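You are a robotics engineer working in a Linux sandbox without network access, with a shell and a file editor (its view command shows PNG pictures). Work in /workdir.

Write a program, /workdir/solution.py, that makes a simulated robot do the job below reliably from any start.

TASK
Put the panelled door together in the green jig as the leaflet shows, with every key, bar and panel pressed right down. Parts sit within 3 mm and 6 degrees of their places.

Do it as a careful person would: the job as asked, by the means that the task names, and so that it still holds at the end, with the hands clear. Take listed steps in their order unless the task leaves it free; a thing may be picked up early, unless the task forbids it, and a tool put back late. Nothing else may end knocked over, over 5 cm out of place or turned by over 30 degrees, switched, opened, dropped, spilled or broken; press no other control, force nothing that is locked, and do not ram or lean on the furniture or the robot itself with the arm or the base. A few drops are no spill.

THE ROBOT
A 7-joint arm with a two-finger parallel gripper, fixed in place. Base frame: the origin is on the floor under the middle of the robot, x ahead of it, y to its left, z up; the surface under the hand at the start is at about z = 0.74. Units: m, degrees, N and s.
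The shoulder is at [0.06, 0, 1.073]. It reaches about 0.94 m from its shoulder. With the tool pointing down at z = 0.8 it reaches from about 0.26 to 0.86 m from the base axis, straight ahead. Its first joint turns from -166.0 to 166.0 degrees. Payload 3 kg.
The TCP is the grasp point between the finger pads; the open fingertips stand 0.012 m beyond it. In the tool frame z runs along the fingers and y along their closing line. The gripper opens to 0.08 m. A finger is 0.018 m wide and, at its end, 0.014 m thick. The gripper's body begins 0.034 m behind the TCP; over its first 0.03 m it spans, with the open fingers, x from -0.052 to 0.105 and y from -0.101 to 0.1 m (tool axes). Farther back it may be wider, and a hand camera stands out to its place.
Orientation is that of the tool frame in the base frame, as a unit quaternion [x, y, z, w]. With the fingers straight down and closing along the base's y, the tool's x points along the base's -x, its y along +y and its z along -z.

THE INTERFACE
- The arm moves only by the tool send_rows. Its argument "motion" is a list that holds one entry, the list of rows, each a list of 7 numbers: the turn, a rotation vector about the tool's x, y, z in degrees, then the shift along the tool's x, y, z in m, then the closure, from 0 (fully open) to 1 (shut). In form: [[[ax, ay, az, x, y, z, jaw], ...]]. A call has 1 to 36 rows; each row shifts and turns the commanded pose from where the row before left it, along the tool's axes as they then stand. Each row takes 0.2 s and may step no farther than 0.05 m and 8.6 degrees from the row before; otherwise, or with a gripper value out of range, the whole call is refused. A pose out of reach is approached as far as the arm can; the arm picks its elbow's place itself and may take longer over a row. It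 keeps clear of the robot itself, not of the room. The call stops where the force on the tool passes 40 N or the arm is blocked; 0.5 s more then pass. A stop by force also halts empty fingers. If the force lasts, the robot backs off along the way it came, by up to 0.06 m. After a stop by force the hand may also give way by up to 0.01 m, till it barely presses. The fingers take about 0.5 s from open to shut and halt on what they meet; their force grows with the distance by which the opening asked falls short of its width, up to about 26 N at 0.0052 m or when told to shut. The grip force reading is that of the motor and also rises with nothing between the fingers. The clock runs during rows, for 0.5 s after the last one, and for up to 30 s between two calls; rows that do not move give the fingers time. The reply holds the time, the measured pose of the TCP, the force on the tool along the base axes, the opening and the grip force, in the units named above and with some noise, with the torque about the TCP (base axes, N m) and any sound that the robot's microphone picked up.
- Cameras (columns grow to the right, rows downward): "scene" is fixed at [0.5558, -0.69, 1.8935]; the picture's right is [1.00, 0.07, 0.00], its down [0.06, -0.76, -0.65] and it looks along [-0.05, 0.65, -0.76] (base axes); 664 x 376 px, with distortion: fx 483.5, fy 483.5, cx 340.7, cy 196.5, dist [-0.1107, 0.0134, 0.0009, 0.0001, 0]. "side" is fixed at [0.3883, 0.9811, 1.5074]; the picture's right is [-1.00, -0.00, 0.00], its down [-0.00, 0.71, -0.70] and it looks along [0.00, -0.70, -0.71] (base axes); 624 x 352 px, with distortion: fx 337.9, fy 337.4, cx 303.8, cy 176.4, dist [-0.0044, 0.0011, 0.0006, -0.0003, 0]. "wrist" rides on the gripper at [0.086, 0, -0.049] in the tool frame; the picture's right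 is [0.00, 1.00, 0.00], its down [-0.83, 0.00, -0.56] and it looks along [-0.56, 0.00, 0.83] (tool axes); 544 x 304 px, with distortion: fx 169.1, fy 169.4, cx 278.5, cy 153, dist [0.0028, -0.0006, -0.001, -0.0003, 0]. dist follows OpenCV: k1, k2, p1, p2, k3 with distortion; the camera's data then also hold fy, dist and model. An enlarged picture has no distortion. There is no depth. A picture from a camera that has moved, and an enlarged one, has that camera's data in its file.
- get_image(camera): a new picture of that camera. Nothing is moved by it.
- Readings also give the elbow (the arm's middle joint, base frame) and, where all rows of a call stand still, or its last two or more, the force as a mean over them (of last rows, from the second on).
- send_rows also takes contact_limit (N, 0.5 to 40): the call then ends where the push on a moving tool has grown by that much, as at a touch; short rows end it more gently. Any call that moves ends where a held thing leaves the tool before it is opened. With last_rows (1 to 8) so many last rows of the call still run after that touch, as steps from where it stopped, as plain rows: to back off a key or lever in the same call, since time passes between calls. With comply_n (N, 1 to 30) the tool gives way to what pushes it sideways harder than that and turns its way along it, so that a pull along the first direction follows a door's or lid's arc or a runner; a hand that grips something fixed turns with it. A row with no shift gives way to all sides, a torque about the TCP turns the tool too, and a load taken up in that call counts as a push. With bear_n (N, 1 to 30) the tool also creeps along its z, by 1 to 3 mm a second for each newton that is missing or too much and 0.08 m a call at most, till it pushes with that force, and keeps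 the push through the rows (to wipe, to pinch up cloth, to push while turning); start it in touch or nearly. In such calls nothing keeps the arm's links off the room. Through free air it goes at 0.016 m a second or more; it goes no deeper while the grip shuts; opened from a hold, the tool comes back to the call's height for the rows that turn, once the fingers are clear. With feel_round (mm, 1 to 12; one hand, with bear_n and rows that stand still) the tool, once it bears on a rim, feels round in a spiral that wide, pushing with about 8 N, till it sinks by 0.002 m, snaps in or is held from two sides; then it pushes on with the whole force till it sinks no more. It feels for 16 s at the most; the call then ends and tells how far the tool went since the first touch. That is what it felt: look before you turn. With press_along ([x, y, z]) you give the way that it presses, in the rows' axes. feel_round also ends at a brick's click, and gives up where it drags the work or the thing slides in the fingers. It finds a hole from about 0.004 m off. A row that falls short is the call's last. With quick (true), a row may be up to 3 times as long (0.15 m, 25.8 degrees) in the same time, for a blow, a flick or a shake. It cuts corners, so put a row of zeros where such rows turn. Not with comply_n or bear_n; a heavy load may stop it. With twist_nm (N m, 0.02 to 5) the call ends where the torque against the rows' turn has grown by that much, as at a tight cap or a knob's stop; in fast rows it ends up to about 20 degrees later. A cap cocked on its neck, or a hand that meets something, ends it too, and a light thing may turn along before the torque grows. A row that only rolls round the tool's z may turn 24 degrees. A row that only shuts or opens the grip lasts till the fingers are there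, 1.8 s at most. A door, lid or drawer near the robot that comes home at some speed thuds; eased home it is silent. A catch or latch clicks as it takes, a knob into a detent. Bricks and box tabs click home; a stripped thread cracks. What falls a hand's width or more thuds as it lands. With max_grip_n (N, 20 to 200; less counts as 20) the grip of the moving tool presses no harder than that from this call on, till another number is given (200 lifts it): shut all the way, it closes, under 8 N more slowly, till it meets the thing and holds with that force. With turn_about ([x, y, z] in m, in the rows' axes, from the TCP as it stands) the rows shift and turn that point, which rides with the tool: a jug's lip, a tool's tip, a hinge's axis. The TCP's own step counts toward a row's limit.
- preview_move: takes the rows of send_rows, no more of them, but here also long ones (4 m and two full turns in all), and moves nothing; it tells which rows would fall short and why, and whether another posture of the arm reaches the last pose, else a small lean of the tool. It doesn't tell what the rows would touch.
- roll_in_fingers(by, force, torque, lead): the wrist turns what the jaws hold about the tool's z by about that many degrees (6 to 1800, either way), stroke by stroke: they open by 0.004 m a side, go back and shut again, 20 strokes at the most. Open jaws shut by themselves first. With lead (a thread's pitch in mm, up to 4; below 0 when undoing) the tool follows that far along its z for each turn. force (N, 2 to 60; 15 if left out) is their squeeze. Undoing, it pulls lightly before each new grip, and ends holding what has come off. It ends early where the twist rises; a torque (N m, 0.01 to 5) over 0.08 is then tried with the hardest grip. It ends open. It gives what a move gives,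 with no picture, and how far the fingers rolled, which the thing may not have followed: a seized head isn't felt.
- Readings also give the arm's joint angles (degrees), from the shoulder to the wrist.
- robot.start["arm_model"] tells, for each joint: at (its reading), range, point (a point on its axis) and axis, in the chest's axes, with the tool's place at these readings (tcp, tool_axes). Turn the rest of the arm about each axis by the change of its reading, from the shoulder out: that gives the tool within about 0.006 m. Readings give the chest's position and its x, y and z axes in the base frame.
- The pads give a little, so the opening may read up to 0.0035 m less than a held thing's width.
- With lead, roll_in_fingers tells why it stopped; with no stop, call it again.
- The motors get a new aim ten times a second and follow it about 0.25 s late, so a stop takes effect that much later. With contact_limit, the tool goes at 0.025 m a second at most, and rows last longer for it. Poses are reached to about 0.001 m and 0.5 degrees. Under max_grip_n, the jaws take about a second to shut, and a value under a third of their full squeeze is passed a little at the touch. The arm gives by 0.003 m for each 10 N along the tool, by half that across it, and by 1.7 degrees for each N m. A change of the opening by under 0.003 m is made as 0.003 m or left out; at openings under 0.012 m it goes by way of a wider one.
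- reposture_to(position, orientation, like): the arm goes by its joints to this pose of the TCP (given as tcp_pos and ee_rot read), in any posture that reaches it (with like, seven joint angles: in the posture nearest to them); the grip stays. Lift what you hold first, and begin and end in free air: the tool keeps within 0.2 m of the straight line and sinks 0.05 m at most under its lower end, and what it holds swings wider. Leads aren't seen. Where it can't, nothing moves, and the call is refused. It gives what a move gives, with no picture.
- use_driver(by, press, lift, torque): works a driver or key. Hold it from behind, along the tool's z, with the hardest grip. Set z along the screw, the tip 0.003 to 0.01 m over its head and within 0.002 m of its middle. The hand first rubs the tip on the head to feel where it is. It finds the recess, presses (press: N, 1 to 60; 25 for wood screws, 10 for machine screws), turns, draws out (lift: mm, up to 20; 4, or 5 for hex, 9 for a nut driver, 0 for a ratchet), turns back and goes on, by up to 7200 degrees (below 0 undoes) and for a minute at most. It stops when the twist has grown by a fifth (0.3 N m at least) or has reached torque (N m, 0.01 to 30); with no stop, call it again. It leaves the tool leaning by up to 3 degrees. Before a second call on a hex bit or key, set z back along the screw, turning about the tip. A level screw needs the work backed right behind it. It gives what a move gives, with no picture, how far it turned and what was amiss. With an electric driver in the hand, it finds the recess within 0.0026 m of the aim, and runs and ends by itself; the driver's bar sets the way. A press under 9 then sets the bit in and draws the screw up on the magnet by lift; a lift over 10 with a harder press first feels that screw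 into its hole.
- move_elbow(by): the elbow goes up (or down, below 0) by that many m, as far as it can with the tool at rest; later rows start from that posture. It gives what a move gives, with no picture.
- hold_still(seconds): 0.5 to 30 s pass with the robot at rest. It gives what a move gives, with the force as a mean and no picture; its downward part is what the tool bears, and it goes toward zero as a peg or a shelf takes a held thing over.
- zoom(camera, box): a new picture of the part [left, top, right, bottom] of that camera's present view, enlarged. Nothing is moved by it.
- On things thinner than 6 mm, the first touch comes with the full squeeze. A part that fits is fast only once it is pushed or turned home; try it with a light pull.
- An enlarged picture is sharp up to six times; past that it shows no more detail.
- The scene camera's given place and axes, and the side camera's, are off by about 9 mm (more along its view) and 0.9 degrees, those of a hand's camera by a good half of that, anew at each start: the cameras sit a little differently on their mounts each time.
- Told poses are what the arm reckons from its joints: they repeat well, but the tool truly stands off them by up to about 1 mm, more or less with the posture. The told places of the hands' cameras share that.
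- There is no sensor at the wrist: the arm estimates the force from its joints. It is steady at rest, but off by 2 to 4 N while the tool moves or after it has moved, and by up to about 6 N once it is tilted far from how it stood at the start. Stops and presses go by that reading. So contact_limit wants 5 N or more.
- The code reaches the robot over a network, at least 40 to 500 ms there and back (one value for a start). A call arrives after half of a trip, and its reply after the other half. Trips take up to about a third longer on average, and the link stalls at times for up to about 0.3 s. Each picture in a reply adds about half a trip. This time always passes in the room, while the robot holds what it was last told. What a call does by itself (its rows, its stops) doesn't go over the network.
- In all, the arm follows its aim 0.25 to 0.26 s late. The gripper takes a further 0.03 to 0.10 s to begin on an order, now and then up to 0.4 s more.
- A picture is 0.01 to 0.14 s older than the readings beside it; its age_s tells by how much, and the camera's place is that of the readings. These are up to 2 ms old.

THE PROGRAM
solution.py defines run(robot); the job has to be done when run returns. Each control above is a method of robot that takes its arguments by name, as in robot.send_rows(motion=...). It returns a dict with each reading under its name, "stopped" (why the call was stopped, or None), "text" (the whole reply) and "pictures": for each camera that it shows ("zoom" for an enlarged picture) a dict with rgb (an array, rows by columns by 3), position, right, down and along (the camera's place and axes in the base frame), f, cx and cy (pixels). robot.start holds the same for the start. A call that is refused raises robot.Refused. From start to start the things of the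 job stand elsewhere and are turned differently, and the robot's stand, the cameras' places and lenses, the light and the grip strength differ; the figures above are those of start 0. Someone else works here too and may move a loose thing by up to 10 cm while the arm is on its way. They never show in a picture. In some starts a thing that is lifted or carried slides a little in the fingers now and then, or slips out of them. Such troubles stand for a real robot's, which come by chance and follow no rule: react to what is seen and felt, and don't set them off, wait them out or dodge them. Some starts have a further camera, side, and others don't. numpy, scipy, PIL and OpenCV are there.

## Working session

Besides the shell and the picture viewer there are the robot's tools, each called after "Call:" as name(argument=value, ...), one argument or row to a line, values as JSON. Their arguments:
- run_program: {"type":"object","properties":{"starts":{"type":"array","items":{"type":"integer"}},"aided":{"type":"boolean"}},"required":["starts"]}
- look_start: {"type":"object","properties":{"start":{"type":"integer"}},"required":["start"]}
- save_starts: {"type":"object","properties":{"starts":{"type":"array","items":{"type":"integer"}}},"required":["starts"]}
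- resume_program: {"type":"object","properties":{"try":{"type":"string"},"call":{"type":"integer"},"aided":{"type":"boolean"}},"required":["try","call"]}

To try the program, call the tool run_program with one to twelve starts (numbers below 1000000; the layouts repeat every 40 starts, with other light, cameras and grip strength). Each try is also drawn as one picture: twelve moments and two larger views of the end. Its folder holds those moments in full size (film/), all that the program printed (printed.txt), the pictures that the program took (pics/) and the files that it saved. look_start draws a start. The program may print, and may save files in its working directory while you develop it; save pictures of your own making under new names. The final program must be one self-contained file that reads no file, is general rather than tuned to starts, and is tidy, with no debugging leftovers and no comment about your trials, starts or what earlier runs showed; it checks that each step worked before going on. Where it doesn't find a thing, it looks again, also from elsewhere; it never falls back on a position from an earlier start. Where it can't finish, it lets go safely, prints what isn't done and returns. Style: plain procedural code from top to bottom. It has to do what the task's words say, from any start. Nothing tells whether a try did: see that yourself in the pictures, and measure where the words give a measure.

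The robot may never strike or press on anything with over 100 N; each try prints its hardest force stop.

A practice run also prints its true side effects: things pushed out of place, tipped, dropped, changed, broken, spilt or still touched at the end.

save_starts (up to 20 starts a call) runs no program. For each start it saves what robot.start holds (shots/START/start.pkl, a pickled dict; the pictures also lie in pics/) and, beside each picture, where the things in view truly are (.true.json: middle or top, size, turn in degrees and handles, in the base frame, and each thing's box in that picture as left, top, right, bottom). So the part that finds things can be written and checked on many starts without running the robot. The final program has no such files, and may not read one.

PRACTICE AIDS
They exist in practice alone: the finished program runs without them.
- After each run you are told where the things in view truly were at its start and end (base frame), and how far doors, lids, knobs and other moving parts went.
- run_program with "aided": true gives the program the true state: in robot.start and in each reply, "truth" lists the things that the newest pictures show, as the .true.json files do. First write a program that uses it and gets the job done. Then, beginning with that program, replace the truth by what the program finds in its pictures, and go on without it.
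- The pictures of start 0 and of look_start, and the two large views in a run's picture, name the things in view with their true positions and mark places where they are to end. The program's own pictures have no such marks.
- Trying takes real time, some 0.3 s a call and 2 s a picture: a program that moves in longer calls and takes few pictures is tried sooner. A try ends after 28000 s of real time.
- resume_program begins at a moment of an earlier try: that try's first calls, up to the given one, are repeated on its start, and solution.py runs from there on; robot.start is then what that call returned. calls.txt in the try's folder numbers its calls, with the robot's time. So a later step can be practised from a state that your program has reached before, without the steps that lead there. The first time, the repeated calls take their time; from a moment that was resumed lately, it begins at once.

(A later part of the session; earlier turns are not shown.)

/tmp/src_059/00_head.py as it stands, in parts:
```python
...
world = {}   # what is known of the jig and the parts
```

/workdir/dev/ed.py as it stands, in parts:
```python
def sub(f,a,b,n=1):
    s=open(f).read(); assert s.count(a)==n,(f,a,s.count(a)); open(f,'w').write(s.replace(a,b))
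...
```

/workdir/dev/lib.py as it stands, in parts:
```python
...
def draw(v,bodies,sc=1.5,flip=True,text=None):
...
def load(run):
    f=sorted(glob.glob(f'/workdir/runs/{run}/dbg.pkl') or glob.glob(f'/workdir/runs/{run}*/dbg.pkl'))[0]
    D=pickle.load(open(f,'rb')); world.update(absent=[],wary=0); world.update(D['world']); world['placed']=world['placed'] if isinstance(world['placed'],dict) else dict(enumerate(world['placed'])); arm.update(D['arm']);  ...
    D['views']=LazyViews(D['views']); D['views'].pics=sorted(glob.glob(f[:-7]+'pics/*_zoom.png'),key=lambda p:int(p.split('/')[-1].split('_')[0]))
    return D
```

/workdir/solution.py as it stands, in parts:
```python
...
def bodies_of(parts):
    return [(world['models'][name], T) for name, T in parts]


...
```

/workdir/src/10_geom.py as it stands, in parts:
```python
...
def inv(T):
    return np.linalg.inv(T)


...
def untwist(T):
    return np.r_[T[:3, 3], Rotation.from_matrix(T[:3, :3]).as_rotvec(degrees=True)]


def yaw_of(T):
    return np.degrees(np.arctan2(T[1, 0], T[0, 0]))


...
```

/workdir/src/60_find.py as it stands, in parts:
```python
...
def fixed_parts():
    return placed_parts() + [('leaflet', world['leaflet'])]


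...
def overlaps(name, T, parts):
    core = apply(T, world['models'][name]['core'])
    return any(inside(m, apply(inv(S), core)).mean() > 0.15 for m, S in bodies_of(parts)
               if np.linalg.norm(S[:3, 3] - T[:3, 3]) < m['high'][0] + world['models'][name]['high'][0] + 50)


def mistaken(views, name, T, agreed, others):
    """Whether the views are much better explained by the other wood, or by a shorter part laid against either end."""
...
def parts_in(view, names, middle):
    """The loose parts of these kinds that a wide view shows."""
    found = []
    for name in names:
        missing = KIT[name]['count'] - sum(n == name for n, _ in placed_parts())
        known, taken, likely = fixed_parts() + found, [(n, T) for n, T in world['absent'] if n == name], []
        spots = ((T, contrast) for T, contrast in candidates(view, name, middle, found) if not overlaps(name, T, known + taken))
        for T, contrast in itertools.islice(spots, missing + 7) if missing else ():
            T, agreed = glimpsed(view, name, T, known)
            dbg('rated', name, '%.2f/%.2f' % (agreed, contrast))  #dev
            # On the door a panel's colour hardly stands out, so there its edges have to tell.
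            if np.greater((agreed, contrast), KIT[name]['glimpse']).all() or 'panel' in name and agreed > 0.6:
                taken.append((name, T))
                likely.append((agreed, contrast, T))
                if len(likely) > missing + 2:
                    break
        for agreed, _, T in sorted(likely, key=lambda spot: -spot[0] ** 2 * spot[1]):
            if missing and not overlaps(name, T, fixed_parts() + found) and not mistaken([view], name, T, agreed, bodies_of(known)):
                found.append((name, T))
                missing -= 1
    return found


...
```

```bash
cd /workdir && cat > /tmp/e.py <<'EOF'
exec(open('dev/ed.py').read())
sub('src/60_find.py', "if missing and not overlaps(name, T, fixed_parts() + found) and not mistaken([view], name, T, agreed, bodies_of(known)):", "if missing and not (overlaps(name, T, fixed_parts() + found) or mistaken([view], name, T, agreed, bodies_of(known))):")
EOF
python /tmp/e.py; ./build.sh final;  awk 'length>130{print FILENAME":"FNR": "length}' solution.py; ./build.sh dev/tail_drop.py; rm -rf /tmp/src_060; cp -r src /tmp/src_060; df -h /workdir | tail -1
```

```text
1644 solution.py
1773 solution.py
/dev/vda        252G  8.1G   74G  10% /
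```

Call:
run_program(
  starts=[8,3,11,16,17,18,19,20,21,22,23,24],
  aided=true,
)

```text
start 8: the program ran to its end; ended at 2417 s after 1523 calls; force stops 0; side effects: pd jig was pushed out of place; picture: runs/060_start8/film.png
truly, at the start (base frame, m): long mitred stile middle [0.463, 0.368, 0.757], turned -5.0 degrees; short mitred rail middle [0.493, 0.229, 0.757], turned -5.0 degrees; short cross bar middle [0.408, -0.382, 0.754], turned 1.0 degrees; long mitred stile middle [0.457, 0.3, 0.757], turned -5.0 degrees; short mitred rail middle [0.487, 0.161, 0.757], turned -5.0 degrees; short cross bar middle [0.408, -0.422, 0.754], turned 1.0 degrees; long middle bar middle [0.427, -0.338, 0.757], turned 1.0 degrees; walnut panel middle [0.31, -0.532, 0.758], turned -89.0 degrees; walnut panel middle [0.46, -0.529, 0.758], turned -89.0 degrees; oak panel middle [0.385, -0.531, 0.758], turned -89.0 degrees; oak panel middle [0.551, -0.454, 0.758], turned -89.0 degrees; walnut panel middle [0.535, -0.528, 0.758], turned -89.0 degrees; walnut panel middle [0.299, -0.46, 0.758], turned -89.0 degrees; butterfly key middle [0.291, 0.233, 0.76], turned -157.0 degrees; butterfly key middle [0.306, 0.183, 0.76], turned -97.0 degrees; butterfly key middle [0.356, 0.235, 0.76], turned -89.0 degrees
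truly, at the end (base frame, m): long mitred stile middle [0.299, -0.056, 0.763], turned -88.0 degrees; short mitred rail middle [0.379, 0.067, 0.763], turned -178.0 degrees; short cross bar middle [0.382, -0.017, 0.765], turned 2.0 degrees; long mitred stile middle [0.467, -0.051, 0.763], turned 92.0 degrees; short mitred rail middle [0.386, -0.174, 0.763], turned 2.0 degrees; short cross bar middle [0.384, -0.091, 0.765], turned 2.0 degrees; long middle bar middle [0.383, -0.054, 0.763], turned 92.0 degrees; walnut panel middle [0.31, -0.532, 0.758], turned -89.0 degrees; walnut panel middle [0.41, -0.421, 0.758], turned 0.0 degrees; oak panel middle [0.345, -0.055, 0.769], turned -88.0 degrees; oak panel middle [0.419, -0.054, 0.769], turned -88.0 degrees; walnut panel middle [0.463, 0.368, 0.758], turned -88.0 degrees; walnut panel middle [0.417, 0.02, 0.769], turned -88.0 degrees; butterfly key middle [0.294, 0.065, 0.771], turned 46.0 degrees; butterfly key middle [0.471, -0.172, 0.771], turned -133.0 degrees; butterfly key middle [0.302, -0.178, 0.771], turned -44.0 degrees
Not done: walnut panel, walnut panel, walnut panel
real 2709 s; cpu 371 s; MB 380 calls 1523 placed 14

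start 3: the program ran to its end; ended at 1545 s after 1086 calls; force stops 0; side effects: none; picture: runs/060_start3/film.png
truly, at the start (base frame, m): long mitred stile middle [0.179, 0.761, 0.757], turned 38.0 degrees; short mitred rail middle [0.295, 0.679, 0.757], turned 38.0 degrees; short cross bar middle [0.656, 0.242, 0.754], turned 44.0 degrees; long mitred stile middle [0.22, 0.707, 0.757], turned 38.0 degrees; short mitred rail middle [0.337, 0.626, 0.757], turned 38.0 degrees; short cross bar middle [0.684, 0.214, 0.754], turned 44.0 degrees; long middle bar middle [0.64, 0.288, 0.757], turned 44.0 degrees; walnut panel middle [0.687, 0.066, 0.758], turned -46.0 degrees; walnut panel middle [0.795, 0.171, 0.758], turned -46.0 degrees; oak panel middle [0.741, 0.118, 0.758], turned -46.0 degrees; oak panel middle [0.81, 0.288, 0.758], turned -46.0 degrees; walnut panel middle [0.896, 0.254, 0.758], turned 107.0 degrees; walnut panel middle [0.63, 0.111, 0.758], turned -46.0 degrees; butterfly key middle [0.138, 0.55, 0.76], turned -90.0 degrees; butterfly key middle [0.189, 0.519, 0.76], turned -54.0 degrees; butterfly key middle [0.19, 0.591, 0.76], turned -46.0 degrees
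truly, at the end (base frame, m): long mitred stile middle [0.441, 0.384, 0.763], turned -45.0 degrees; short mitred rail middle [0.415, 0.529, 0.763], turned -135.0 degrees; short cross bar middle [0.474, 0.47, 0.765], turned 45.0 degrees; long mitred stile middle [0.56, 0.503, 0.763], turned 135.0 degrees; short mitred rail middle [0.586, 0.358, 0.763], turned 45.0 degrees; short cross bar middle [0.527, 0.417, 0.765], turned 45.0 degrees; long middle bar middle [0.501, 0.444, 0.763], turned 135.0 degrees; walnut panel middle [0.527, 0.365, 0.769], turned -45.0 degrees; walnut panel middle [0.474, 0.522, 0.769], turned -45.0 degrees; oak panel middle [0.474, 0.418, 0.769], turned -45.0 degrees; oak panel middle [0.527, 0.47, 0.769], turned -45.0 degrees; walnut panel middle [0.579, 0.417, 0.769], turned 135.0 degrees; walnut panel middle [0.422, 0.47, 0.769], turned -45.0 degrees; butterfly key middle [0.475, 0.59, 0.771], turned 180.0 degrees; butterfly key middle [0.647, 0.417, 0.771], turned -90.0 degrees; butterfly key middle [0.354, 0.47, 0.771], turned -90.0 degrees
real 1770 s; cpu 148 s; MB 380 calls 1086 placed 17

start 11: the program ran to its end; ended at 1664 s after 1078 calls; force stops 0; side effects: none; picture: runs/060_start11/film.png
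truly, at the start (base frame, m): long mitred stile middle [0.182, 0.553, 0.757], turned -142.0 degrees; short mitred rail middle [0.315, 0.458, 0.757], turned 45.0 degrees; short cross bar middle [0.656, -0.007, 0.754], turned 47.0 degrees; long mitred stile middle [0.237, 0.477, 0.757], turned 45.0 degrees; short mitred rail middle [0.363, 0.41, 0.757], turned 45.0 degrees; short cross bar middle [0.685, -0.034, 0.754], turned 47.0 degrees; long middle bar middle [0.638, 0.038, 0.757], turned 47.0 degrees; walnut panel middle [0.695, -0.181, 0.758], turned -43.0 degrees; walnut panel middle [0.798, -0.072, 0.758], turned -43.0 degrees; oak panel middle [0.746, -0.127, 0.758], turned -43.0 degrees; oak panel middle [0.807, 0.045, 0.758], turned -43.0 degrees; walnut panel middle [0.899, 0.015, 0.758], turned 25.0 degrees; walnut panel middle [0.636, -0.139, 0.758], turned -43.0 degrees; butterfly key middle [0.136, 0.332, 0.752], turned -46.0 degrees; butterfly key middle [0.196, 0.255, 0.747], turned 128.0 degrees; butterfly key middle [0.223, 0.357, 0.76], turned -39.0 degrees
truly, at the end (base frame, m): long mitred stile middle [0.442, 0.172, 0.763], turned -45.0 degrees; short mitred rail middle [0.416, 0.317, 0.763], turned -135.0 degrees; short cross bar middle [0.475, 0.257, 0.766], turned 45.0 degrees; long mitred stile middle [0.56, 0.291, 0.763], turned 135.0 degrees; short mitred rail middle [0.587, 0.146, 0.763], turned 45.0 degrees; short cross bar middle [0.528, 0.205, 0.765], turned 45.0 degrees; long middle bar middle [0.502, 0.231, 0.763], turned 135.0 degrees; walnut panel middle [0.423, 0.258, 0.769], turned -45.0 degrees; walnut panel middle [0.58, 0.205, 0.769], turned -45.0 degrees; oak panel middle [0.475, 0.205, 0.769], turned -45.0 degrees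; oak panel middle [0.527, 0.257, 0.769], turned -45.0 degrees; walnut panel middle [0.528, 0.153, 0.769], turned 45.0 degrees; walnut panel middle [0.475, 0.31, 0.769], turned -45.0 degrees; butterfly key middle [0.355, 0.257, 0.771], turned -90.0 degrees; butterfly key middle [0.474, 0.377, 0.771], turned -180.0 degrees; butterfly key middle [0.528, 0.085, 0.771], turned 0.0 degrees
real 1819 s; cpu 155 s; MB 380 calls 1078 placed 17

start 16: the program ran to its end; ended at 749 s after 282 calls; force stops 4, the hardest at 225 N; side effects: none; picture: runs/060_start16/film.png
truly, at the start (base frame, m): long mitred stile middle [0.185, 0.617, 0.757], turned 43.0 degrees; short mitred rail middle [0.343, 0.556, 0.757], turned 41.0 degrees; short cross bar middle [0.692, 0.098, 0.754], turned 46.0 degrees; long mitred stile middle [0.267, 0.58, 0.757], turned 41.0 degrees; short mitred rail middle [0.388, 0.505, 0.757], turned 41.0 degrees; short cross bar middle [0.721, 0.07, 0.754], turned 46.0 degrees; long middle bar middle [0.675, 0.143, 0.757], turned 46.0 degrees; walnut panel middle [0.728, -0.077, 0.758], turned -44.0 degrees; walnut panel middle [0.833, 0.03, 0.758], turned -44.0 degrees; oak panel middle [0.78, -0.024, 0.758], turned -44.0 degrees; oak panel middle [0.845, 0.147, 0.758], turned -44.0 degrees; walnut panel middle [0.912, 0.085, 0.758], turned -18.0 degrees; walnut panel middle [0.67, -0.034, 0.758], turned -44.0 degrees; butterfly key middle [0.122, 0.453, 0.747], turned -35.0 degrees; butterfly key middle [0.242, 0.382, 0.76], turned -1.0 degrees; butterfly key middle [0.244, 0.462, 0.76], turned -43.0 degrees
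truly, at the end (base frame, m): long mitred stile middle [0.185, 0.617, 0.757], turned 43.0 degrees; short mitred rail middle [0.343, 0.556, 0.757], turned 41.0 degrees; short cross bar middle [0.692, 0.098, 0.754], turned 46.0 degrees; long mitred stile middle [0.267, 0.58, 0.757], turned 41.0 degrees; short mitred rail middle [0.388, 0.505, 0.757], turned 41.0 degrees; short cross bar middle [0.721, 0.07, 0.754], turned 46.0 degrees; long middle bar middle [0.675, 0.143, 0.757], turned 46.0 degrees; walnut panel middle [0.728, -0.077, 0.758], turned -44.0 degrees; walnut panel middle [0.833, 0.03, 0.758], turned -44.0 degrees; oak panel middle [0.78, -0.024, 0.758], turned -44.0 degrees; oak panel middle [0.845, 0.147, 0.758], turned -44.0 degrees; walnut panel middle [0.912, 0.085, 0.758], turned -18.0 degrees; walnut panel middle [0.67, -0.034, 0.758], turned -44.0 degrees; butterfly key middle [0.122, 0.453, 0.747], turned -35.0 degrees; butterfly key middle [0.242, 0.382, 0.76], turned -1.0 degrees; butterfly key middle [0.244, 0.462, 0.76], turned -43.0 degrees
Not done: stile, stile, rail, rail, key, key, key, key, middle bar, cross bar, cross bar, oak panel, oak panel, walnut panel, walnut panel, walnut panel, walnut panel
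real 1056 s; cpu 436 s; MB 380 calls 282 placed 0

start 17: the program ran to its end; ended at 1830 s after 1008 calls; force stops 0; side effects: none; picture: runs/060_start17/film.png
truly, at the start (base frame, m): long mitred stile middle [0.455, 0.268, 0.756], turned -18.0 degrees; short mitred rail middle [0.547, 0.101, 0.757], turned 0.0 degrees; short cross bar middle [0.488, -0.468, 0.754], turned -8.0 degrees; long mitred stile middle [0.505, 0.169, 0.757], turned 0.0 degrees; short mitred rail middle [0.547, 0.033, 0.757], turned 0.0 degrees; short cross bar middle [0.482, -0.507, 0.754], turned -8.0 degrees; long middle bar middle [0.513, -0.427, 0.757], turned -8.0 degrees; walnut panel middle [0.369, -0.601, 0.758], turned -98.0 degrees; walnut panel middle [0.518, -0.621, 0.758], turned -98.0 degrees; oak panel middle [0.443, -0.611, 0.758], turned -98.0 degrees; oak panel middle [0.619, -0.56, 0.758], turned -98.0 degrees; walnut panel middle [0.592, -0.631, 0.758], turned -98.0 degrees; walnut panel middle [0.369, -0.528, 0.758], turned -98.0 degrees; butterfly key middle [0.374, 0.117, 0.76], turned -72.0 degrees; butterfly key middle [0.365, 0.039, 0.76], turned -92.0 degrees; butterfly key middle [0.41, 0.095, 0.76], turned -84.0 degrees
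truly, at the end (base frame, m): long mitred stile middle [0.601, -0.191, 0.763], turned 90.0 degrees; short mitred rail middle [0.518, -0.07, 0.763], turned -180.0 degrees; short cross bar middle [0.518, -0.154, 0.766], turned 0.0 degrees; long mitred stile middle [0.433, -0.191, 0.763], turned -90.0 degrees; short mitred rail middle [0.518, -0.312, 0.763], turned 0.0 degrees; short cross bar middle [0.518, -0.228, 0.765], turned 0.0 degrees; long middle bar middle [0.518, -0.191, 0.763], turned 90.0 degrees; walnut panel middle [0.554, -0.265, 0.769], turned -90.0 degrees; walnut panel middle [0.481, -0.117, 0.769], turned -90.0 degrees; oak panel middle [0.554, -0.191, 0.769], turned -90.0 degrees; oak panel middle [0.481, -0.191, 0.769], turned -90.0 degrees; walnut panel middle [0.481, -0.264, 0.769], turned -90.0 degrees; walnut panel middle [0.555, -0.117, 0.769], turned -90.0 degrees; butterfly key middle [0.602, -0.069, 0.771], turned -45.0 degrees; butterfly key middle [0.602, -0.313, 0.771], turned -135.0 degrees; butterfly key middle [0.433, -0.069, 0.771], turned -136.0 degrees
real 1958 s; cpu 101 s; MB 380 calls 1008 placed 17

start 18: the program ran to its end; ended at 1791 s after 1079 calls; force stops 0; side effects: none; picture: runs/060_start18/film.png
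truly, at the start (base frame, m): long mitred stile middle [0.148, 0.529, 0.757], turned 45.0 degrees; short mitred rail middle [0.273, 0.462, 0.757], turned 45.0 degrees; short cross bar middle [0.615, 0.042, 0.754], turned 48.0 degrees; long mitred stile middle [0.195, 0.48, 0.757], turned 45.0 degrees; short mitred rail middle [0.321, 0.413, 0.757], turned 45.0 degrees; short cross bar middle [0.645, 0.016, 0.754], turned 48.0 degrees; long middle bar middle [0.595, 0.086, 0.757], turned 48.0 degrees; walnut panel middle [0.659, -0.131, 0.758], turned -42.0 degrees; walnut panel middle [0.759, -0.019, 0.758], turned -42.0 degrees; oak panel middle [0.709, -0.075, 0.758], turned -42.0 degrees; oak panel middle [0.764, 0.099, 0.758], turned -42.0 degrees; walnut panel middle [0.865, 0.074, 0.757], turned 14.0 degrees; walnut panel middle [0.599, -0.091, 0.758], turned -42.0 degrees; butterfly key middle [0.148, 0.329, 0.76], turned -55.0 degrees; butterfly key middle [0.187, 0.289, 0.76], turned -47.0 degrees; butterfly key middle [0.18, 0.361, 0.76], turned -39.0 degrees
truly, at the end (base frame, m): long mitred stile middle [0.407, 0.207, 0.763], turned -45.0 degrees; short mitred rail middle [0.38, 0.353, 0.763], turned -135.0 degrees; short cross bar middle [0.44, 0.293, 0.765], turned 45.0 degrees; long mitred stile middle [0.525, 0.327, 0.763], turned 135.0 degrees; short mitred rail middle [0.552, 0.182, 0.763], turned 45.0 degrees; short cross bar middle [0.492, 0.241, 0.766], turned 45.0 degrees; long middle bar middle [0.466, 0.267, 0.763], turned 135.0 degrees; walnut panel middle [0.545, 0.241, 0.769], turned -45.0 degrees; walnut panel middle [0.387, 0.294, 0.769], turned -46.0 degrees; oak panel middle [0.493, 0.294, 0.769], turned -45.0 degrees; oak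 panel middle [0.44, 0.241, 0.769], turned -45.0 degrees; walnut panel middle [0.492, 0.189, 0.769], turned 45.0 degrees; walnut panel middle [0.44, 0.346, 0.769], turned 45.0 degrees; butterfly key middle [0.32, 0.293, 0.771], turned -90.0 degrees; butterfly key middle [0.44, 0.414, 0.771], turned 0.0 degrees; butterfly key middle [0.492, 0.121, 0.771], turned 1.0 degrees
real 2004 s; cpu 181 s; MB 380 calls 1079 placed 17

start 19: the program ran to its end; ended at 1781 s after 1077 calls; force stops 0; side effects: none; picture: runs/060_start19/film.png
truly, at the start (base frame, m): long mitred stile middle [0.262, 0.602, 0.757], turned 41.0 degrees; short mitred rail middle [0.383, 0.526, 0.757], turned 41.0 degrees; short cross bar middle [0.699, 0.091, 0.754], turned 45.0 degrees; long mitred stile middle [0.322, 0.57, 0.757], turned -137.0 degrees; short mitred rail middle [0.427, 0.475, 0.757], turned 41.0 degrees; short cross bar middle [0.727, 0.063, 0.754], turned 45.0 degrees; long middle bar middle [0.681, 0.136, 0.757], turned 45.0 degrees; walnut panel middle [0.734, -0.084, 0.758], turned -45.0 degrees; walnut panel middle [0.839, 0.022, 0.758], turned -45.0 degrees; oak panel middle [0.786, -0.031, 0.758], turned -45.0 degrees; oak panel middle [0.851, 0.14, 0.758], turned -45.0 degrees; walnut panel middle [0.892, 0.076, 0.758], turned -45.0 degrees; walnut panel middle [0.675, -0.041, 0.758], turned -45.0 degrees; butterfly key middle [0.199, 0.429, 0.76], turned 122.0 degrees; butterfly key middle [0.285, 0.361, 0.76], turned -51.0 degrees; butterfly key middle [0.283, 0.432, 0.76], turned -43.0 degrees
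truly, at the end (base frame, m): long mitred stile middle [0.513, 0.243, 0.763], turned -45.0 degrees; short mitred rail middle [0.658, 0.217, 0.763], turned 45.0 degrees; short cross bar middle [0.546, 0.328, 0.765], turned 45.0 degrees; long mitred stile middle [0.632, 0.362, 0.763], turned 135.0 degrees; short mitred rail middle [0.487, 0.388, 0.763], turned -135.0 degrees; short cross bar middle [0.599, 0.276, 0.766], turned 45.0 degrees; long middle bar middle [0.573, 0.303, 0.763], turned 135.0 degrees; walnut panel middle [0.599, 0.224, 0.769], turned -45.0 degrees; walnut panel middle [0.547, 0.381, 0.769], turned -45.0 degrees; oak panel middle [0.547, 0.276, 0.769], turned -44.0 degrees; oak panel middle [0.599, 0.329, 0.769], turned -45.0 degrees; walnut panel middle [0.652, 0.276, 0.769], turned -45.0 degrees; walnut panel middle [0.495, 0.329, 0.769], turned -45.0 degrees; butterfly key middle [0.599, 0.156, 0.771], turned -179.0 degrees; butterfly key middle [0.427, 0.328, 0.771], turned -90.0 degrees; butterfly key middle [0.719, 0.276, 0.771], turned -90.0 degrees
real 1957 s; cpu 130 s; MB 373 calls 1077 placed 17

start 20: the program ran to its end; ended at 1466 s after 1017 calls; force stops 1, the hardest at 40 N; side effects: none; picture: runs/060_start20/film.png
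truly, at the start (base frame, m): long mitred stile middle [0.539, 0.291, 0.757], turned 0.0 degrees; short mitred rail middle [0.581, 0.155, 0.757], turned 0.0 degrees; short cross bar middle [0.519, -0.407, 0.754], turned 3.0 degrees; long mitred stile middle [0.539, 0.223, 0.757], turned 0.0 degrees; short mitred rail middle [0.58, 0.087, 0.757], turned 0.0 degrees; short cross bar middle [0.522, -0.447, 0.754], turned 3.0 degrees; long middle bar middle [0.537, -0.362, 0.757], turned 3.0 degrees; walnut panel middle [0.428, -0.561, 0.758], turned -87.0 degrees; walnut panel middle [0.578, -0.552, 0.758], turned -87.0 degrees; oak panel middle [0.503, -0.557, 0.758], turned -87.0 degrees; oak panel middle [0.665, -0.473, 0.758], turned -87.0 degrees; walnut panel middle [0.675, -0.563, 0.758], turned -31.0 degrees; walnut panel middle [0.414, -0.49, 0.758], turned -87.0 degrees; butterfly key middle [0.399, 0.15, 0.76], turned -100.0 degrees; butterfly key middle [0.398, 0.094, 0.76], turned -92.0 degrees; butterfly key middle [0.444, 0.15, 0.76], turned -84.0 degrees
truly, at the end (base frame, m): long mitred stile middle [0.484, -0.141, 0.763], turned -90.0 degrees; short mitred rail middle [0.568, -0.02, 0.763], turned -180.0 degrees; short cross bar middle [0.568, -0.104, 0.765], turned 0.0 degrees; long mitred stile middle [0.652, -0.141, 0.763], turned 90.0 degrees; short mitred rail middle [0.568, -0.262, 0.763], turned 0.0 degrees; short cross bar middle [0.568, -0.178, 0.765], turned 0.0 degrees; long middle bar middle [0.568, -0.141, 0.763], turned 90.0 degrees; walnut panel middle [0.605, -0.215, 0.769], turned -90.0 degrees; walnut panel middle [0.531, -0.067, 0.769], turned -90.0 degrees; oak panel middle [0.531, -0.141, 0.769], turned -90.0 degrees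; oak panel middle [0.605, -0.141, 0.769], turned -90.0 degrees; walnut panel middle [0.531, -0.215, 0.769], turned 0.0 degrees; walnut panel middle [0.605, -0.067, 0.769], turned -90.0 degrees; butterfly key middle [0.653, -0.019, 0.771], turned -46.0 degrees; butterfly key middle [0.653, -0.263, 0.771], turned -135.0 degrees; butterfly key middle [0.483, -0.019, 0.771], turned -135.0 degrees
real 1631 s; cpu 117 s; MB 380 calls 1017 placed 17

start 21: the program ran to its end; ended at 1675 s after 1008 calls; force stops 0; side effects: none; picture: runs/060_start21/film.png
truly, at the start (base frame, m): long mitred stile middle [0.107, 0.593, 0.757], turned 46.0 degrees; short mitred rail middle [0.234, 0.529, 0.757], turned 46.0 degrees; short cross bar middle [0.579, 0.073, 0.754], turned 48.0 degrees; long mitred stile middle [0.156, 0.546, 0.757], turned 46.0 degrees; short mitred rail middle [0.283, 0.482, 0.757], turned 46.0 degrees; short cross bar middle [0.608, 0.046, 0.754], turned 48.0 degrees; long middle bar middle [0.559, 0.117, 0.757], turned 48.0 degrees; walnut panel middle [0.622, -0.101, 0.758], turned -42.0 degrees; walnut panel middle [0.722, 0.011, 0.758], turned -42.0 degrees; oak panel middle [0.672, -0.045, 0.758], turned -42.0 degrees; oak panel middle [0.729, 0.129, 0.758], turned -42.0 degrees; walnut panel middle [0.809, 0.097, 0.758], turned -125.0 degrees; walnut panel middle [0.561, -0.06, 0.758], turned -42.0 degrees; butterfly key middle [0.099, 0.381, 0.76], turned -81.0 degrees; butterfly key middle [0.153, 0.355, 0.76], turned -46.0 degrees; butterfly key middle [0.144, 0.426, 0.76], turned -38.0 degrees
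truly, at the end (base frame, m): long mitred stile middle [0.37, 0.243, 0.763], turned -45.0 degrees; short mitred rail middle [0.345, 0.388, 0.763], turned -135.0 degrees; short cross bar middle [0.404, 0.329, 0.766], turned 45.0 degrees; long mitred stile middle [0.489, 0.362, 0.763], turned 135.0 degrees; short mitred rail middle [0.516, 0.217, 0.763], turned 45.0 degrees; short cross bar middle [0.457, 0.277, 0.765], turned 45.0 degrees; long middle bar middle [0.43, 0.303, 0.763], turned 135.0 degrees; walnut panel middle [0.352, 0.329, 0.769], turned -45.0 degrees; walnut panel middle [0.509, 0.277, 0.769], turned -45.0 degrees; oak panel middle [0.404, 0.276, 0.769], turned -44.0 degrees; oak panel middle [0.456, 0.329, 0.769], turned -45.0 degrees; walnut panel middle [0.457, 0.225, 0.769], turned -135.0 degrees; walnut panel middle [0.404, 0.381, 0.769], turned -45.0 degrees; butterfly key middle [0.284, 0.329, 0.771], turned -92.0 degrees; butterfly key middle [0.456, 0.157, 0.771], turned 0.0 degrees; butterfly key middle [0.403, 0.449, 0.771], turned 0.0 degrees
real 1818 s; cpu 114 s; MB 373 calls 1008 placed 17

start 22: the program ran to its end; ended at 1902 s after 1129 calls; force stops 0; side effects: none; picture: runs/060_start22/film.png
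truly, at the start (base frame, m): long mitred stile middle [0.096, 0.67, 0.757], turned 50.0 degrees; short mitred rail middle [0.227, 0.614, 0.757], turned 50.0 degrees; short cross bar middle [0.601, 0.168, 0.754], turned 42.0 degrees; long mitred stile middle [0.148, 0.626, 0.757], turned 50.0 degrees; short mitred rail middle [0.279, 0.57, 0.757], turned 50.0 degrees; short cross bar middle [0.628, 0.138, 0.754], turned 42.0 degrees; long middle bar middle [0.586, 0.213, 0.757], turned 42.0 degrees; walnut panel middle [0.627, -0.009, 0.758], turned -48.0 degrees; walnut panel middle [0.738, 0.092, 0.758], turned -48.0 degrees; oak panel middle [0.682, 0.041, 0.758], turned -48.0 degrees; oak panel middle [0.755, 0.209, 0.758], turned -48.0 degrees; walnut panel middle [0.793, 0.143, 0.758], turned -48.0 degrees; walnut panel middle [0.571, 0.037, 0.758], turned -48.0 degrees; butterfly key middle [0.088, 0.431, 0.747], turned -23.0 degrees; butterfly key middle [0.157, 0.435, 0.76], turned -42.0 degrees; butterfly key middle [0.152, 0.49, 0.76], turned -53.0 degrees
truly, at the end (base frame, m): long mitred stile middle [0.371, 0.315, 0.763], turned -45.0 degrees; short mitred rail middle [0.345, 0.459, 0.763], turned -135.0 degrees; short cross bar middle [0.404, 0.4, 0.766], turned 45.0 degrees; long mitred stile middle [0.489, 0.433, 0.763], turned 135.0 degrees; short mitred rail middle [0.516, 0.288, 0.763], turned 45.0 degrees; short cross bar middle [0.456, 0.348, 0.765], turned 45.0 degrees; long middle bar middle [0.43, 0.374, 0.763], turned 135.0 degrees; walnut panel middle [0.351, 0.4, 0.769], turned -45.0 degrees; walnut panel middle [0.509, 0.348, 0.769], turned -45.0 degrees; oak panel middle [0.456, 0.401, 0.769], turned -45.0 degrees; oak panel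 middle [0.404, 0.348, 0.769], turned -45.0 degrees; walnut panel middle [0.456, 0.296, 0.769], turned -45.0 degrees; walnut panel middle [0.404, 0.452, 0.769], turned -45.0 degrees; butterfly key middle [0.284, 0.4, 0.771], turned 90.0 degrees; butterfly key middle [0.457, 0.228, 0.771], turned 0.0 degrees; butterfly key middle [0.576, 0.347, 0.771], turned -90.0 degrees
real 1983 s; cpu 176 s; MB 373 calls 1129 placed 17

start 23: the program ran to its end; ended at 2023 s after 1318 calls; force stops 0; side effects: none; picture: runs/060_start23/film.png
truly, at the start (base frame, m): long mitred stile middle [0.236, 0.536, 0.757], turned 47.0 degrees; short mitred rail middle [0.364, 0.474, 0.757], turned 47.0 degrees; short cross bar middle [0.735, 0.032, 0.754], turned 38.0 degrees; long mitred stile middle [0.286, 0.49, 0.757], turned 47.0 degrees; short mitred rail middle [0.414, 0.428, 0.757], turned 47.0 degrees; short cross bar middle [0.759, 0.001, 0.754], turned 38.0 degrees; long middle bar middle [0.723, 0.079, 0.757], turned 38.0 degrees; walnut panel middle [0.748, -0.146, 0.758], turned -52.0 degrees; walnut panel middle [0.866, -0.053, 0.758], turned -52.0 degrees; oak panel middle [0.807, -0.099, 0.758], turned -52.0 degrees; oak panel middle [0.892, 0.062, 0.758], turned -52.0 degrees; walnut panel middle [0.942, -0.016, 0.758], turned -32.0 degrees; walnut panel middle [0.695, -0.096, 0.758], turned -52.0 degrees; butterfly key middle [0.245, 0.337, 0.76], turned -53.0 degrees; butterfly key middle [0.262, 0.254, 0.747], turned -39.0 degrees; butterfly key middle [0.276, 0.37, 0.76], turned -37.0 degrees
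truly, at the end (base frame, m): long mitred stile middle [0.512, 0.171, 0.763], turned -45.0 degrees; short mitred rail middle [0.486, 0.316, 0.763], turned -135.0 degrees; short cross bar middle [0.546, 0.257, 0.765], turned 45.0 degrees; long mitred stile middle [0.631, 0.29, 0.763], turned 135.0 degrees; short mitred rail middle [0.657, 0.145, 0.763], turned 45.0 degrees; short cross bar middle [0.598, 0.204, 0.766], turned 45.0 degrees; long middle bar middle [0.572, 0.231, 0.763], turned 135.0 degrees; walnut panel middle [0.65, 0.205, 0.769], turned -45.0 degrees; walnut panel middle [0.494, 0.257, 0.769], turned -45.0 degrees; oak panel middle [0.598, 0.257, 0.769], turned -45.0 degrees; oak panel middle [0.546, 0.205, 0.769], turned -135.0 degrees; walnut panel middle [0.598, 0.152, 0.769], turned -45.0 degrees; walnut panel middle [0.546, 0.309, 0.769], turned -45.0 degrees; butterfly key middle [0.545, 0.377, 0.771], turned 180.0 degrees; butterfly key middle [0.718, 0.204, 0.771], turned -90.0 degrees; butterfly key middle [0.426, 0.256, 0.771], turned -90.0 degrees
real 2102 s; cpu 234 s; MB 373 calls 1318 placed 17

start 24: the program ran to its end; ended at 2132 s after 1168 calls; force stops 1, the hardest at 40 N; side effects: none; picture: runs/060_start24/film.png
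truly, at the start (base frame, m): long mitred stile middle [0.201, 0.67, 0.757], turned 38.0 degrees; short mitred rail middle [0.318, 0.589, 0.757], turned 38.0 degrees; short cross bar middle [0.654, 0.165, 0.754], turned 41.0 degrees; long mitred stile middle [0.243, 0.617, 0.757], turned 38.0 degrees; short mitred rail middle [0.36, 0.536, 0.757], turned 38.0 degrees; short cross bar middle [0.68, 0.135, 0.754], turned 41.0 degrees; long middle bar middle [0.641, 0.212, 0.757], turned 41.0 degrees; walnut panel middle [0.675, -0.012, 0.758], turned -49.0 degrees; walnut panel middle [0.789, 0.086, 0.758], turned -49.0 degrees; oak panel middle [0.732, 0.037, 0.758], turned -49.0 degrees; oak panel middle [0.81, 0.202, 0.758], turned -49.0 degrees; walnut panel middle [0.846, 0.135, 0.758], turned -49.0 degrees; walnut panel middle [0.621, 0.036, 0.758], turned -49.0 degrees; butterfly key middle [0.176, 0.489, 0.76], turned -11.0 degrees; butterfly key middle [0.213, 0.428, 0.76], turned -54.0 degrees; butterfly key middle [0.214, 0.5, 0.76], turned -46.0 degrees
truly, at the end (base frame, m): long mitred stile middle [0.441, 0.314, 0.763], turned -45.0 degrees; short mitred rail middle [0.416, 0.459, 0.763], turned -135.0 degrees; short cross bar middle [0.475, 0.4, 0.766], turned 45.0 degrees; long mitred stile middle [0.561, 0.433, 0.763], turned 135.0 degrees; short mitred rail middle [0.587, 0.288, 0.763], turned 45.0 degrees; short cross bar middle [0.527, 0.348, 0.765], turned 45.0 degrees; long middle bar middle [0.501, 0.374, 0.763], turned 135.0 degrees; walnut panel middle [0.528, 0.295, 0.769], turned -45.0 degrees; walnut panel middle [0.423, 0.4, 0.769], turned -45.0 degrees; oak panel middle [0.474, 0.347, 0.769], turned -45.0 degrees; oak panel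 middle [0.527, 0.4, 0.769], turned -45.0 degrees; walnut panel middle [0.58, 0.348, 0.769], turned -45.0 degrees; walnut panel middle [0.475, 0.453, 0.769], turned -45.0 degrees; butterfly key middle [0.355, 0.4, 0.771], turned -91.0 degrees; butterfly key middle [0.647, 0.348, 0.771], turned -89.0 degrees; butterfly key middle [0.527, 0.227, 0.771], turned 0.0 degrees
real 2375 s; cpu 165 s; MB 394 calls 1168 placed 17
```

```bash
cd /workdir; head -60 runs/060_start16/dbg.txt | cut -c1-190; grep STOP runs/060_start16/dbg.txt | cut -c1-200
```

```text
17|v8 leaflet [108.09 153.29 -12.2 ] 0.22 J [533.84 336.32 754.45] X [ 3.54  6.55 -2.35  0.41 -0.39  0.08]
17|v8 ===== 0 stile
17|v8 -- call 17
19|v9 rated stile 0.93/0.71
19|v9 rated stile 0.48/0.63
19|v9 rated stile 0.89/0.58
19|v9 rated stile 0.44/0.46
19|v9 rated stile 0.41/0.43
19|v9 rated stile 0.19/0.41
19|v9 rated stile 0.35/0.38
19|v9 rated stile 0.24/0.35
19|v9 rated stile 0.21/0.33
19|v9 rated rail 0.82/0.74
19|v9 rated rail 0.83/0.55
19|v9 rated rail 0.30/0.44
19|v9 rated rail 0.28/0.43
19|v9 rated rail 0.19/0.39
19|v9 rated rail 0.35/0.35
19|v9 rated rail 0.22/0.33
19|v9 rated rail 0.29/0.33
19|v9 rated rail 0.18/0.33
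19|v9 rated key 1.00/0.73
19|v9 rated key 1.00/0.67
19|v9 rated key 1.00/0.59
19|v9 rated key 1.00/0.52
19|v9 rated key 1.00/0.31
19|v9 rated key 1.00/0.31
19|v9 rated key 1.00/0.30
19|v9 rated key 1.00/0.29
19|v9 rated key 1.00/0.29
19|v9 rated key 1.00/0.29
19|v9 rated key 1.00/0.29
23|v11 examine stile [266.73 580.78 748.51] 0.81 0.92 moved 0.79
23|v11 off [533.75 221.35   6.41]
23|v11 plan None None None
23|v11 -- call 23
27|v13 examine stile [184.09 617.68 748.26] 0.87 0.90 moved 0.98
27|v13 off [613.18 254.76   6.79]
27|v13 plan None None None
27|v13 -- call 27
29|v14 rated stile 0.51/0.65
29|v14 rated stile 0.45/0.47
29|v14 rated stile 0.39/0.44
29|v14 rated stile 0.21/0.41
29|v14 rated stile 0.24/0.35
29|v14 rated stile 0.18/0.33
29|v14 rated stile 0.35/0.32
29|v14 rated stile 0.25/0.32
29|v14 rated stile 0.34/0.27
29|v14 rated rail 0.82/0.77
29|v14 rated rail 0.61/0.71
29|v14 rated rail 0.84/0.58
29|v14 rated rail 0.55/0.57
29|v14 rated rail 0.26/0.43
29|v14 rated rail 0.20/0.42
29|v14 rated rail 0.28/0.36
29|v14 rated rail 0.35/0.34
29|v14 rated rail 0.19/0.33
29|v14 rated key 1.00/0.73
29|v14 rated key 1.00/0.67
70|v34 STOP reposture_to the force on the tool passed its limit at 225 N (the readings are from after the stop); the commanded pose is now the measured one
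71|v34 STOP reposture_to the force on the tool passed its limit at 40 N (the readings are from after the stop); the commanded pose is now the measured one
178|v87 STOP reposture_to the force on the tool passed its limit at 176 N (the readings are from after the stop); the commanded pose is now the measured one
179|v87 STOP reposture_to the force on the tool passed its limit at 59 N (the readings are from after the stop); the commanded pose is now the measured one
```

View /workdir/runs/060_start16/film.png

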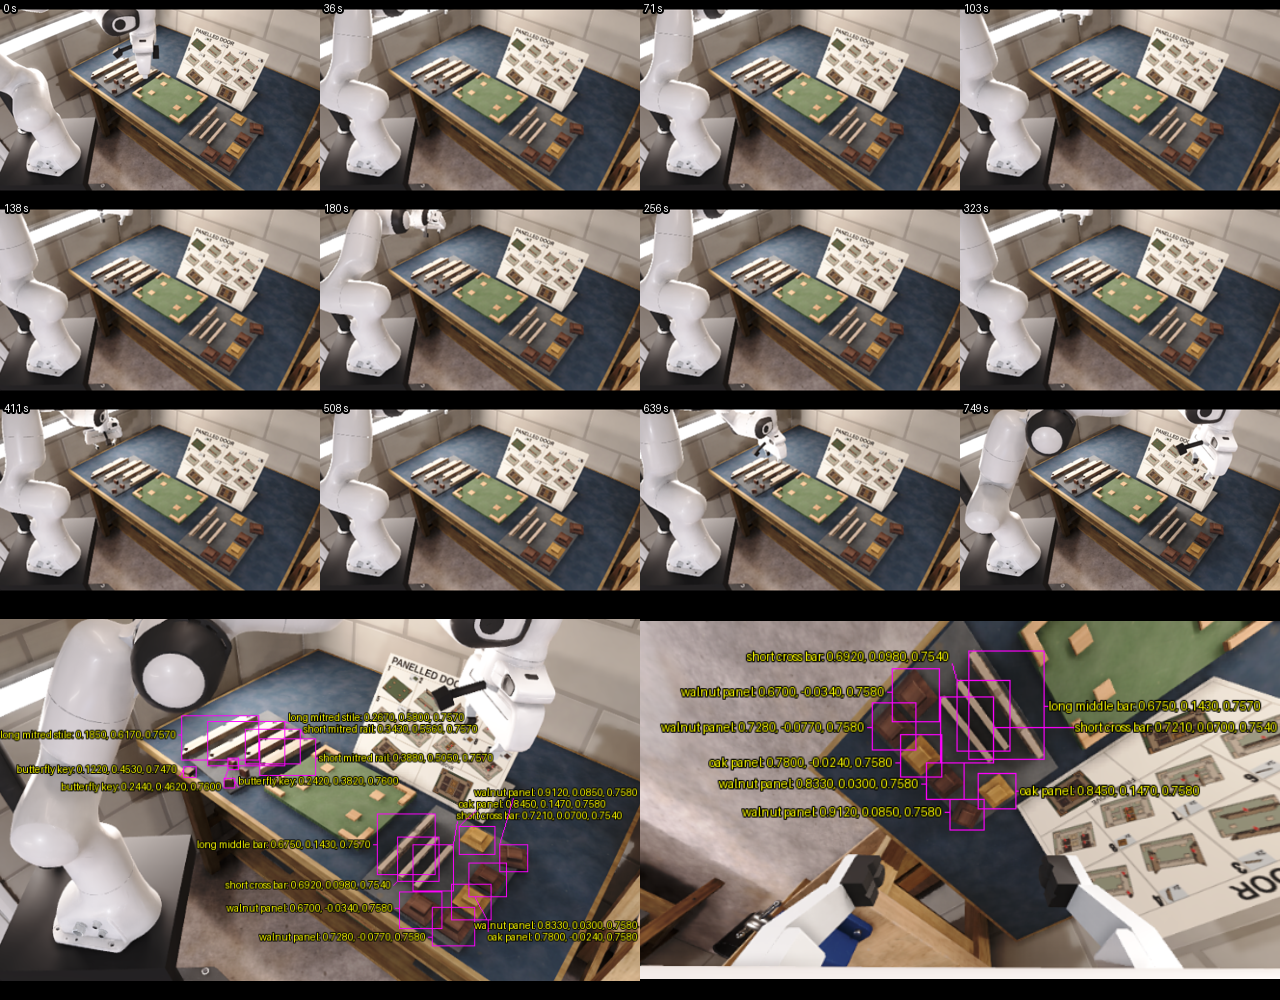

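```bash
cd /workdir && export OMP_NUM_THREADS=1 && grep -h ' leaflet ' runs/0[3-6]*/dbg.txt | awk '{gsub(/[\[\]]/," "); print $6, $3, $4, $5}' | sort -n | awk '{printf "%s(%d,%d) ", $1,$2,$3} END{print ""}' | cut -c1-2500; cat > /tmp/t.py <<'EOF'
exec(open('/workdir/dev/lib.py').read())
D=load('060_start16')
for i in (66,67,68,69,70,71,176,177,178,179):
    k,a,o=D['log'][i]
    if k=='reposture_to': print(i+1,k,np.array(a['position']),np.array(a['like']).round(),'->',o['tcp_pos'],np.array(o['joint angles']).round(),o['elbow'],o['contact_force'],str(o['stopped'])[:50])
    else: print(i+1,k)
J=world['jig']; print(yaw_of(J), untwist(inv(J)@world['leaflet']))
for i in (69,177): print((inv(J)@np.r_[np.array(D['log'][i][2]['tcp_pos'])*1000,1])[:3])
ims=[draw(D['views'][n],[('leaflet',world['leaflet']),('jig',J)],1.2) for n in (1,4,5,34)]
cv2.imwrite('/tmp/a.png',np.vstack([np.hstack(ims[:2]),np.hstack(ims[2:])]))
EOF
python /tmp/t.py
```

```text
0.18(110,152) 0.19(109,152) 0.19(109,152) 0.22(108,153) 0.23(20,215) 0.27(1,213) 0.27(29,216) 0.28(1,213) 0.36(13,198) 0.48(38,170) 0.50(-3,205) 0.52(-81,206) 0.53(-57,199) 0.55(-4,216) 0.56(-29,204) 0.56(2,217) 0.57(-35,207) 0.57(-58,199) 0.57(-61,203) 0.58(-35,207) 0.58(-58,199) 0.58(-61,202) 0.59(-58,199) 0.59(29,199) 0.60(-35,207) 0.60(27,170) 0.60(29,200) 0.61(-58,199) 0.61(24,205) 0.62(-13,203) 0.63(-23,215) 0.63(14,216) 0.64(-4,204) 0.65(-23,215) 0.65(-5,204) 0.65(29,199) 0.66(-13,203) 0.66(-61,202) 0.67(-13,203) 0.68(19,213) 0.69(-4,217) 0.70(9,212) 0.71(14,216) 0.71(19,213) 0.72(14,216) 0.73(14,216) 0.73(19,213) 0.75(-16,203) 0.75(-34,206) 0.75(28,169) 0.78(14,216) 0.79(-4,216) 0.79(13,216) 0.80(13,215) 0.81(-81,204) 0.81(25,203) 0.81(44,179) 0.82(-64,208) 0.83(44,179) 0.83(47,206) 0.83(59,212) 0.85(-70,178) 0.85(47,206) 0.85(47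,205) 0.85(79,171) 0.86(-21,215) 0.86(109,173) 0.86(44,198) 0.86(79,171) 0.87(44,198) 0.88(-70,178) 0.88(47,206) 0.88(89,190) 0.89(44,178) 0.89(44,178) 0.89(44,178) 0.90(-58,199) 0.90(109,173) 0.90(79,170) 0.90(89,189) 0.91(-82,207) 0.92(-58,198) 0.92(-70,178) 0.92(-70,178) 0.92(-70,178) 0.92(78,170) 0.93(78,185) 
67 zoom
68 reposture_to [0.26 0.67 1.11] [74. 34.  0. 64. -0. 90. -0.] -> [0.2565, 0.6678, 1.1051] [72. 34.  2. 63. -1. 90.  0.] [0.1319, 0.2341, 1.2892] [-0.5, 0.4, 0.2] None
69 zoom
70 reposture_to [0.16 0.83 0.9 ] [ 85.  59.   0.  58. -19.  47.  51.] -> [0.2097, 0.7952, 0.9568] [ 81.  52.   1.  59. -14.  60.  36.] [0.1049, 0.296, 1.203] [1.6, -1.4, -0.1] the force on the tool passed its limit at 225 N (t
71 reposture_to [0.15 0.81 0.89] [ 86.  52.   0.  74. -38.  34.  69.] -> [0.2101, 0.8003, 0.9534] [ 81.  50.   0.  65. -15.  52.  40.] [0.1039, 0.291, 1.2139] [0.1, 0.9, -0.5] the force on the tool passed its limit at 40 N (th
72 reposture_to [0.2  0.81 0.9 ] [80. 52.  0. 71.  0. 34. -0.] -> [0.1996, 0.8154, 0.8996] [79. 52.  2. 71. -2. 34.  1.] [0.114, 0.296, 1.2] [0.0, 0.6, 0.3] None
177 zoom
178 reposture_to [0.16 0.83 0.9 ] [ 85.  59.   0.  58. -19.  47.  51.] -> [0.1996, 0.7938, 0.9052] [ 81.  51.   0.  70. -15.  46.  35.] [0.104, 0.2939, 1.2069] [0.8, -1.2, 0.0] the force on the tool passed its limit at 176 N (t
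179 reposture_to [0.15 0.81 0.89] [ 86.  52.   0.  74. -38.  34.  69.] -> [0.1983, 0.7974, 0.9042] [ 79.  49.   3.  76. -22.  35.  45.] [0.1111, 0.288, 1.2179] [1.5, 1.7, 0.7] the force on the tool passed its limit at 59 N (th
180 reposture_to [0.2  0.81 0.9 ] [80. 52.  0. 71.  0. 34. -0.] -> [0.1987, 0.8149, 0.8992] [79. 52.  1. 71. -1. 34.  0.] [0.1139, 0.296, 1.1998] [-0.4, 0.6, 0.5] None
-44.914264591297815 [108.09 153.29 -12.2   58.98  -0.32  -0.51]
[-553.53   96.15  202.36]
[-559.69   88.02  150.76]
```

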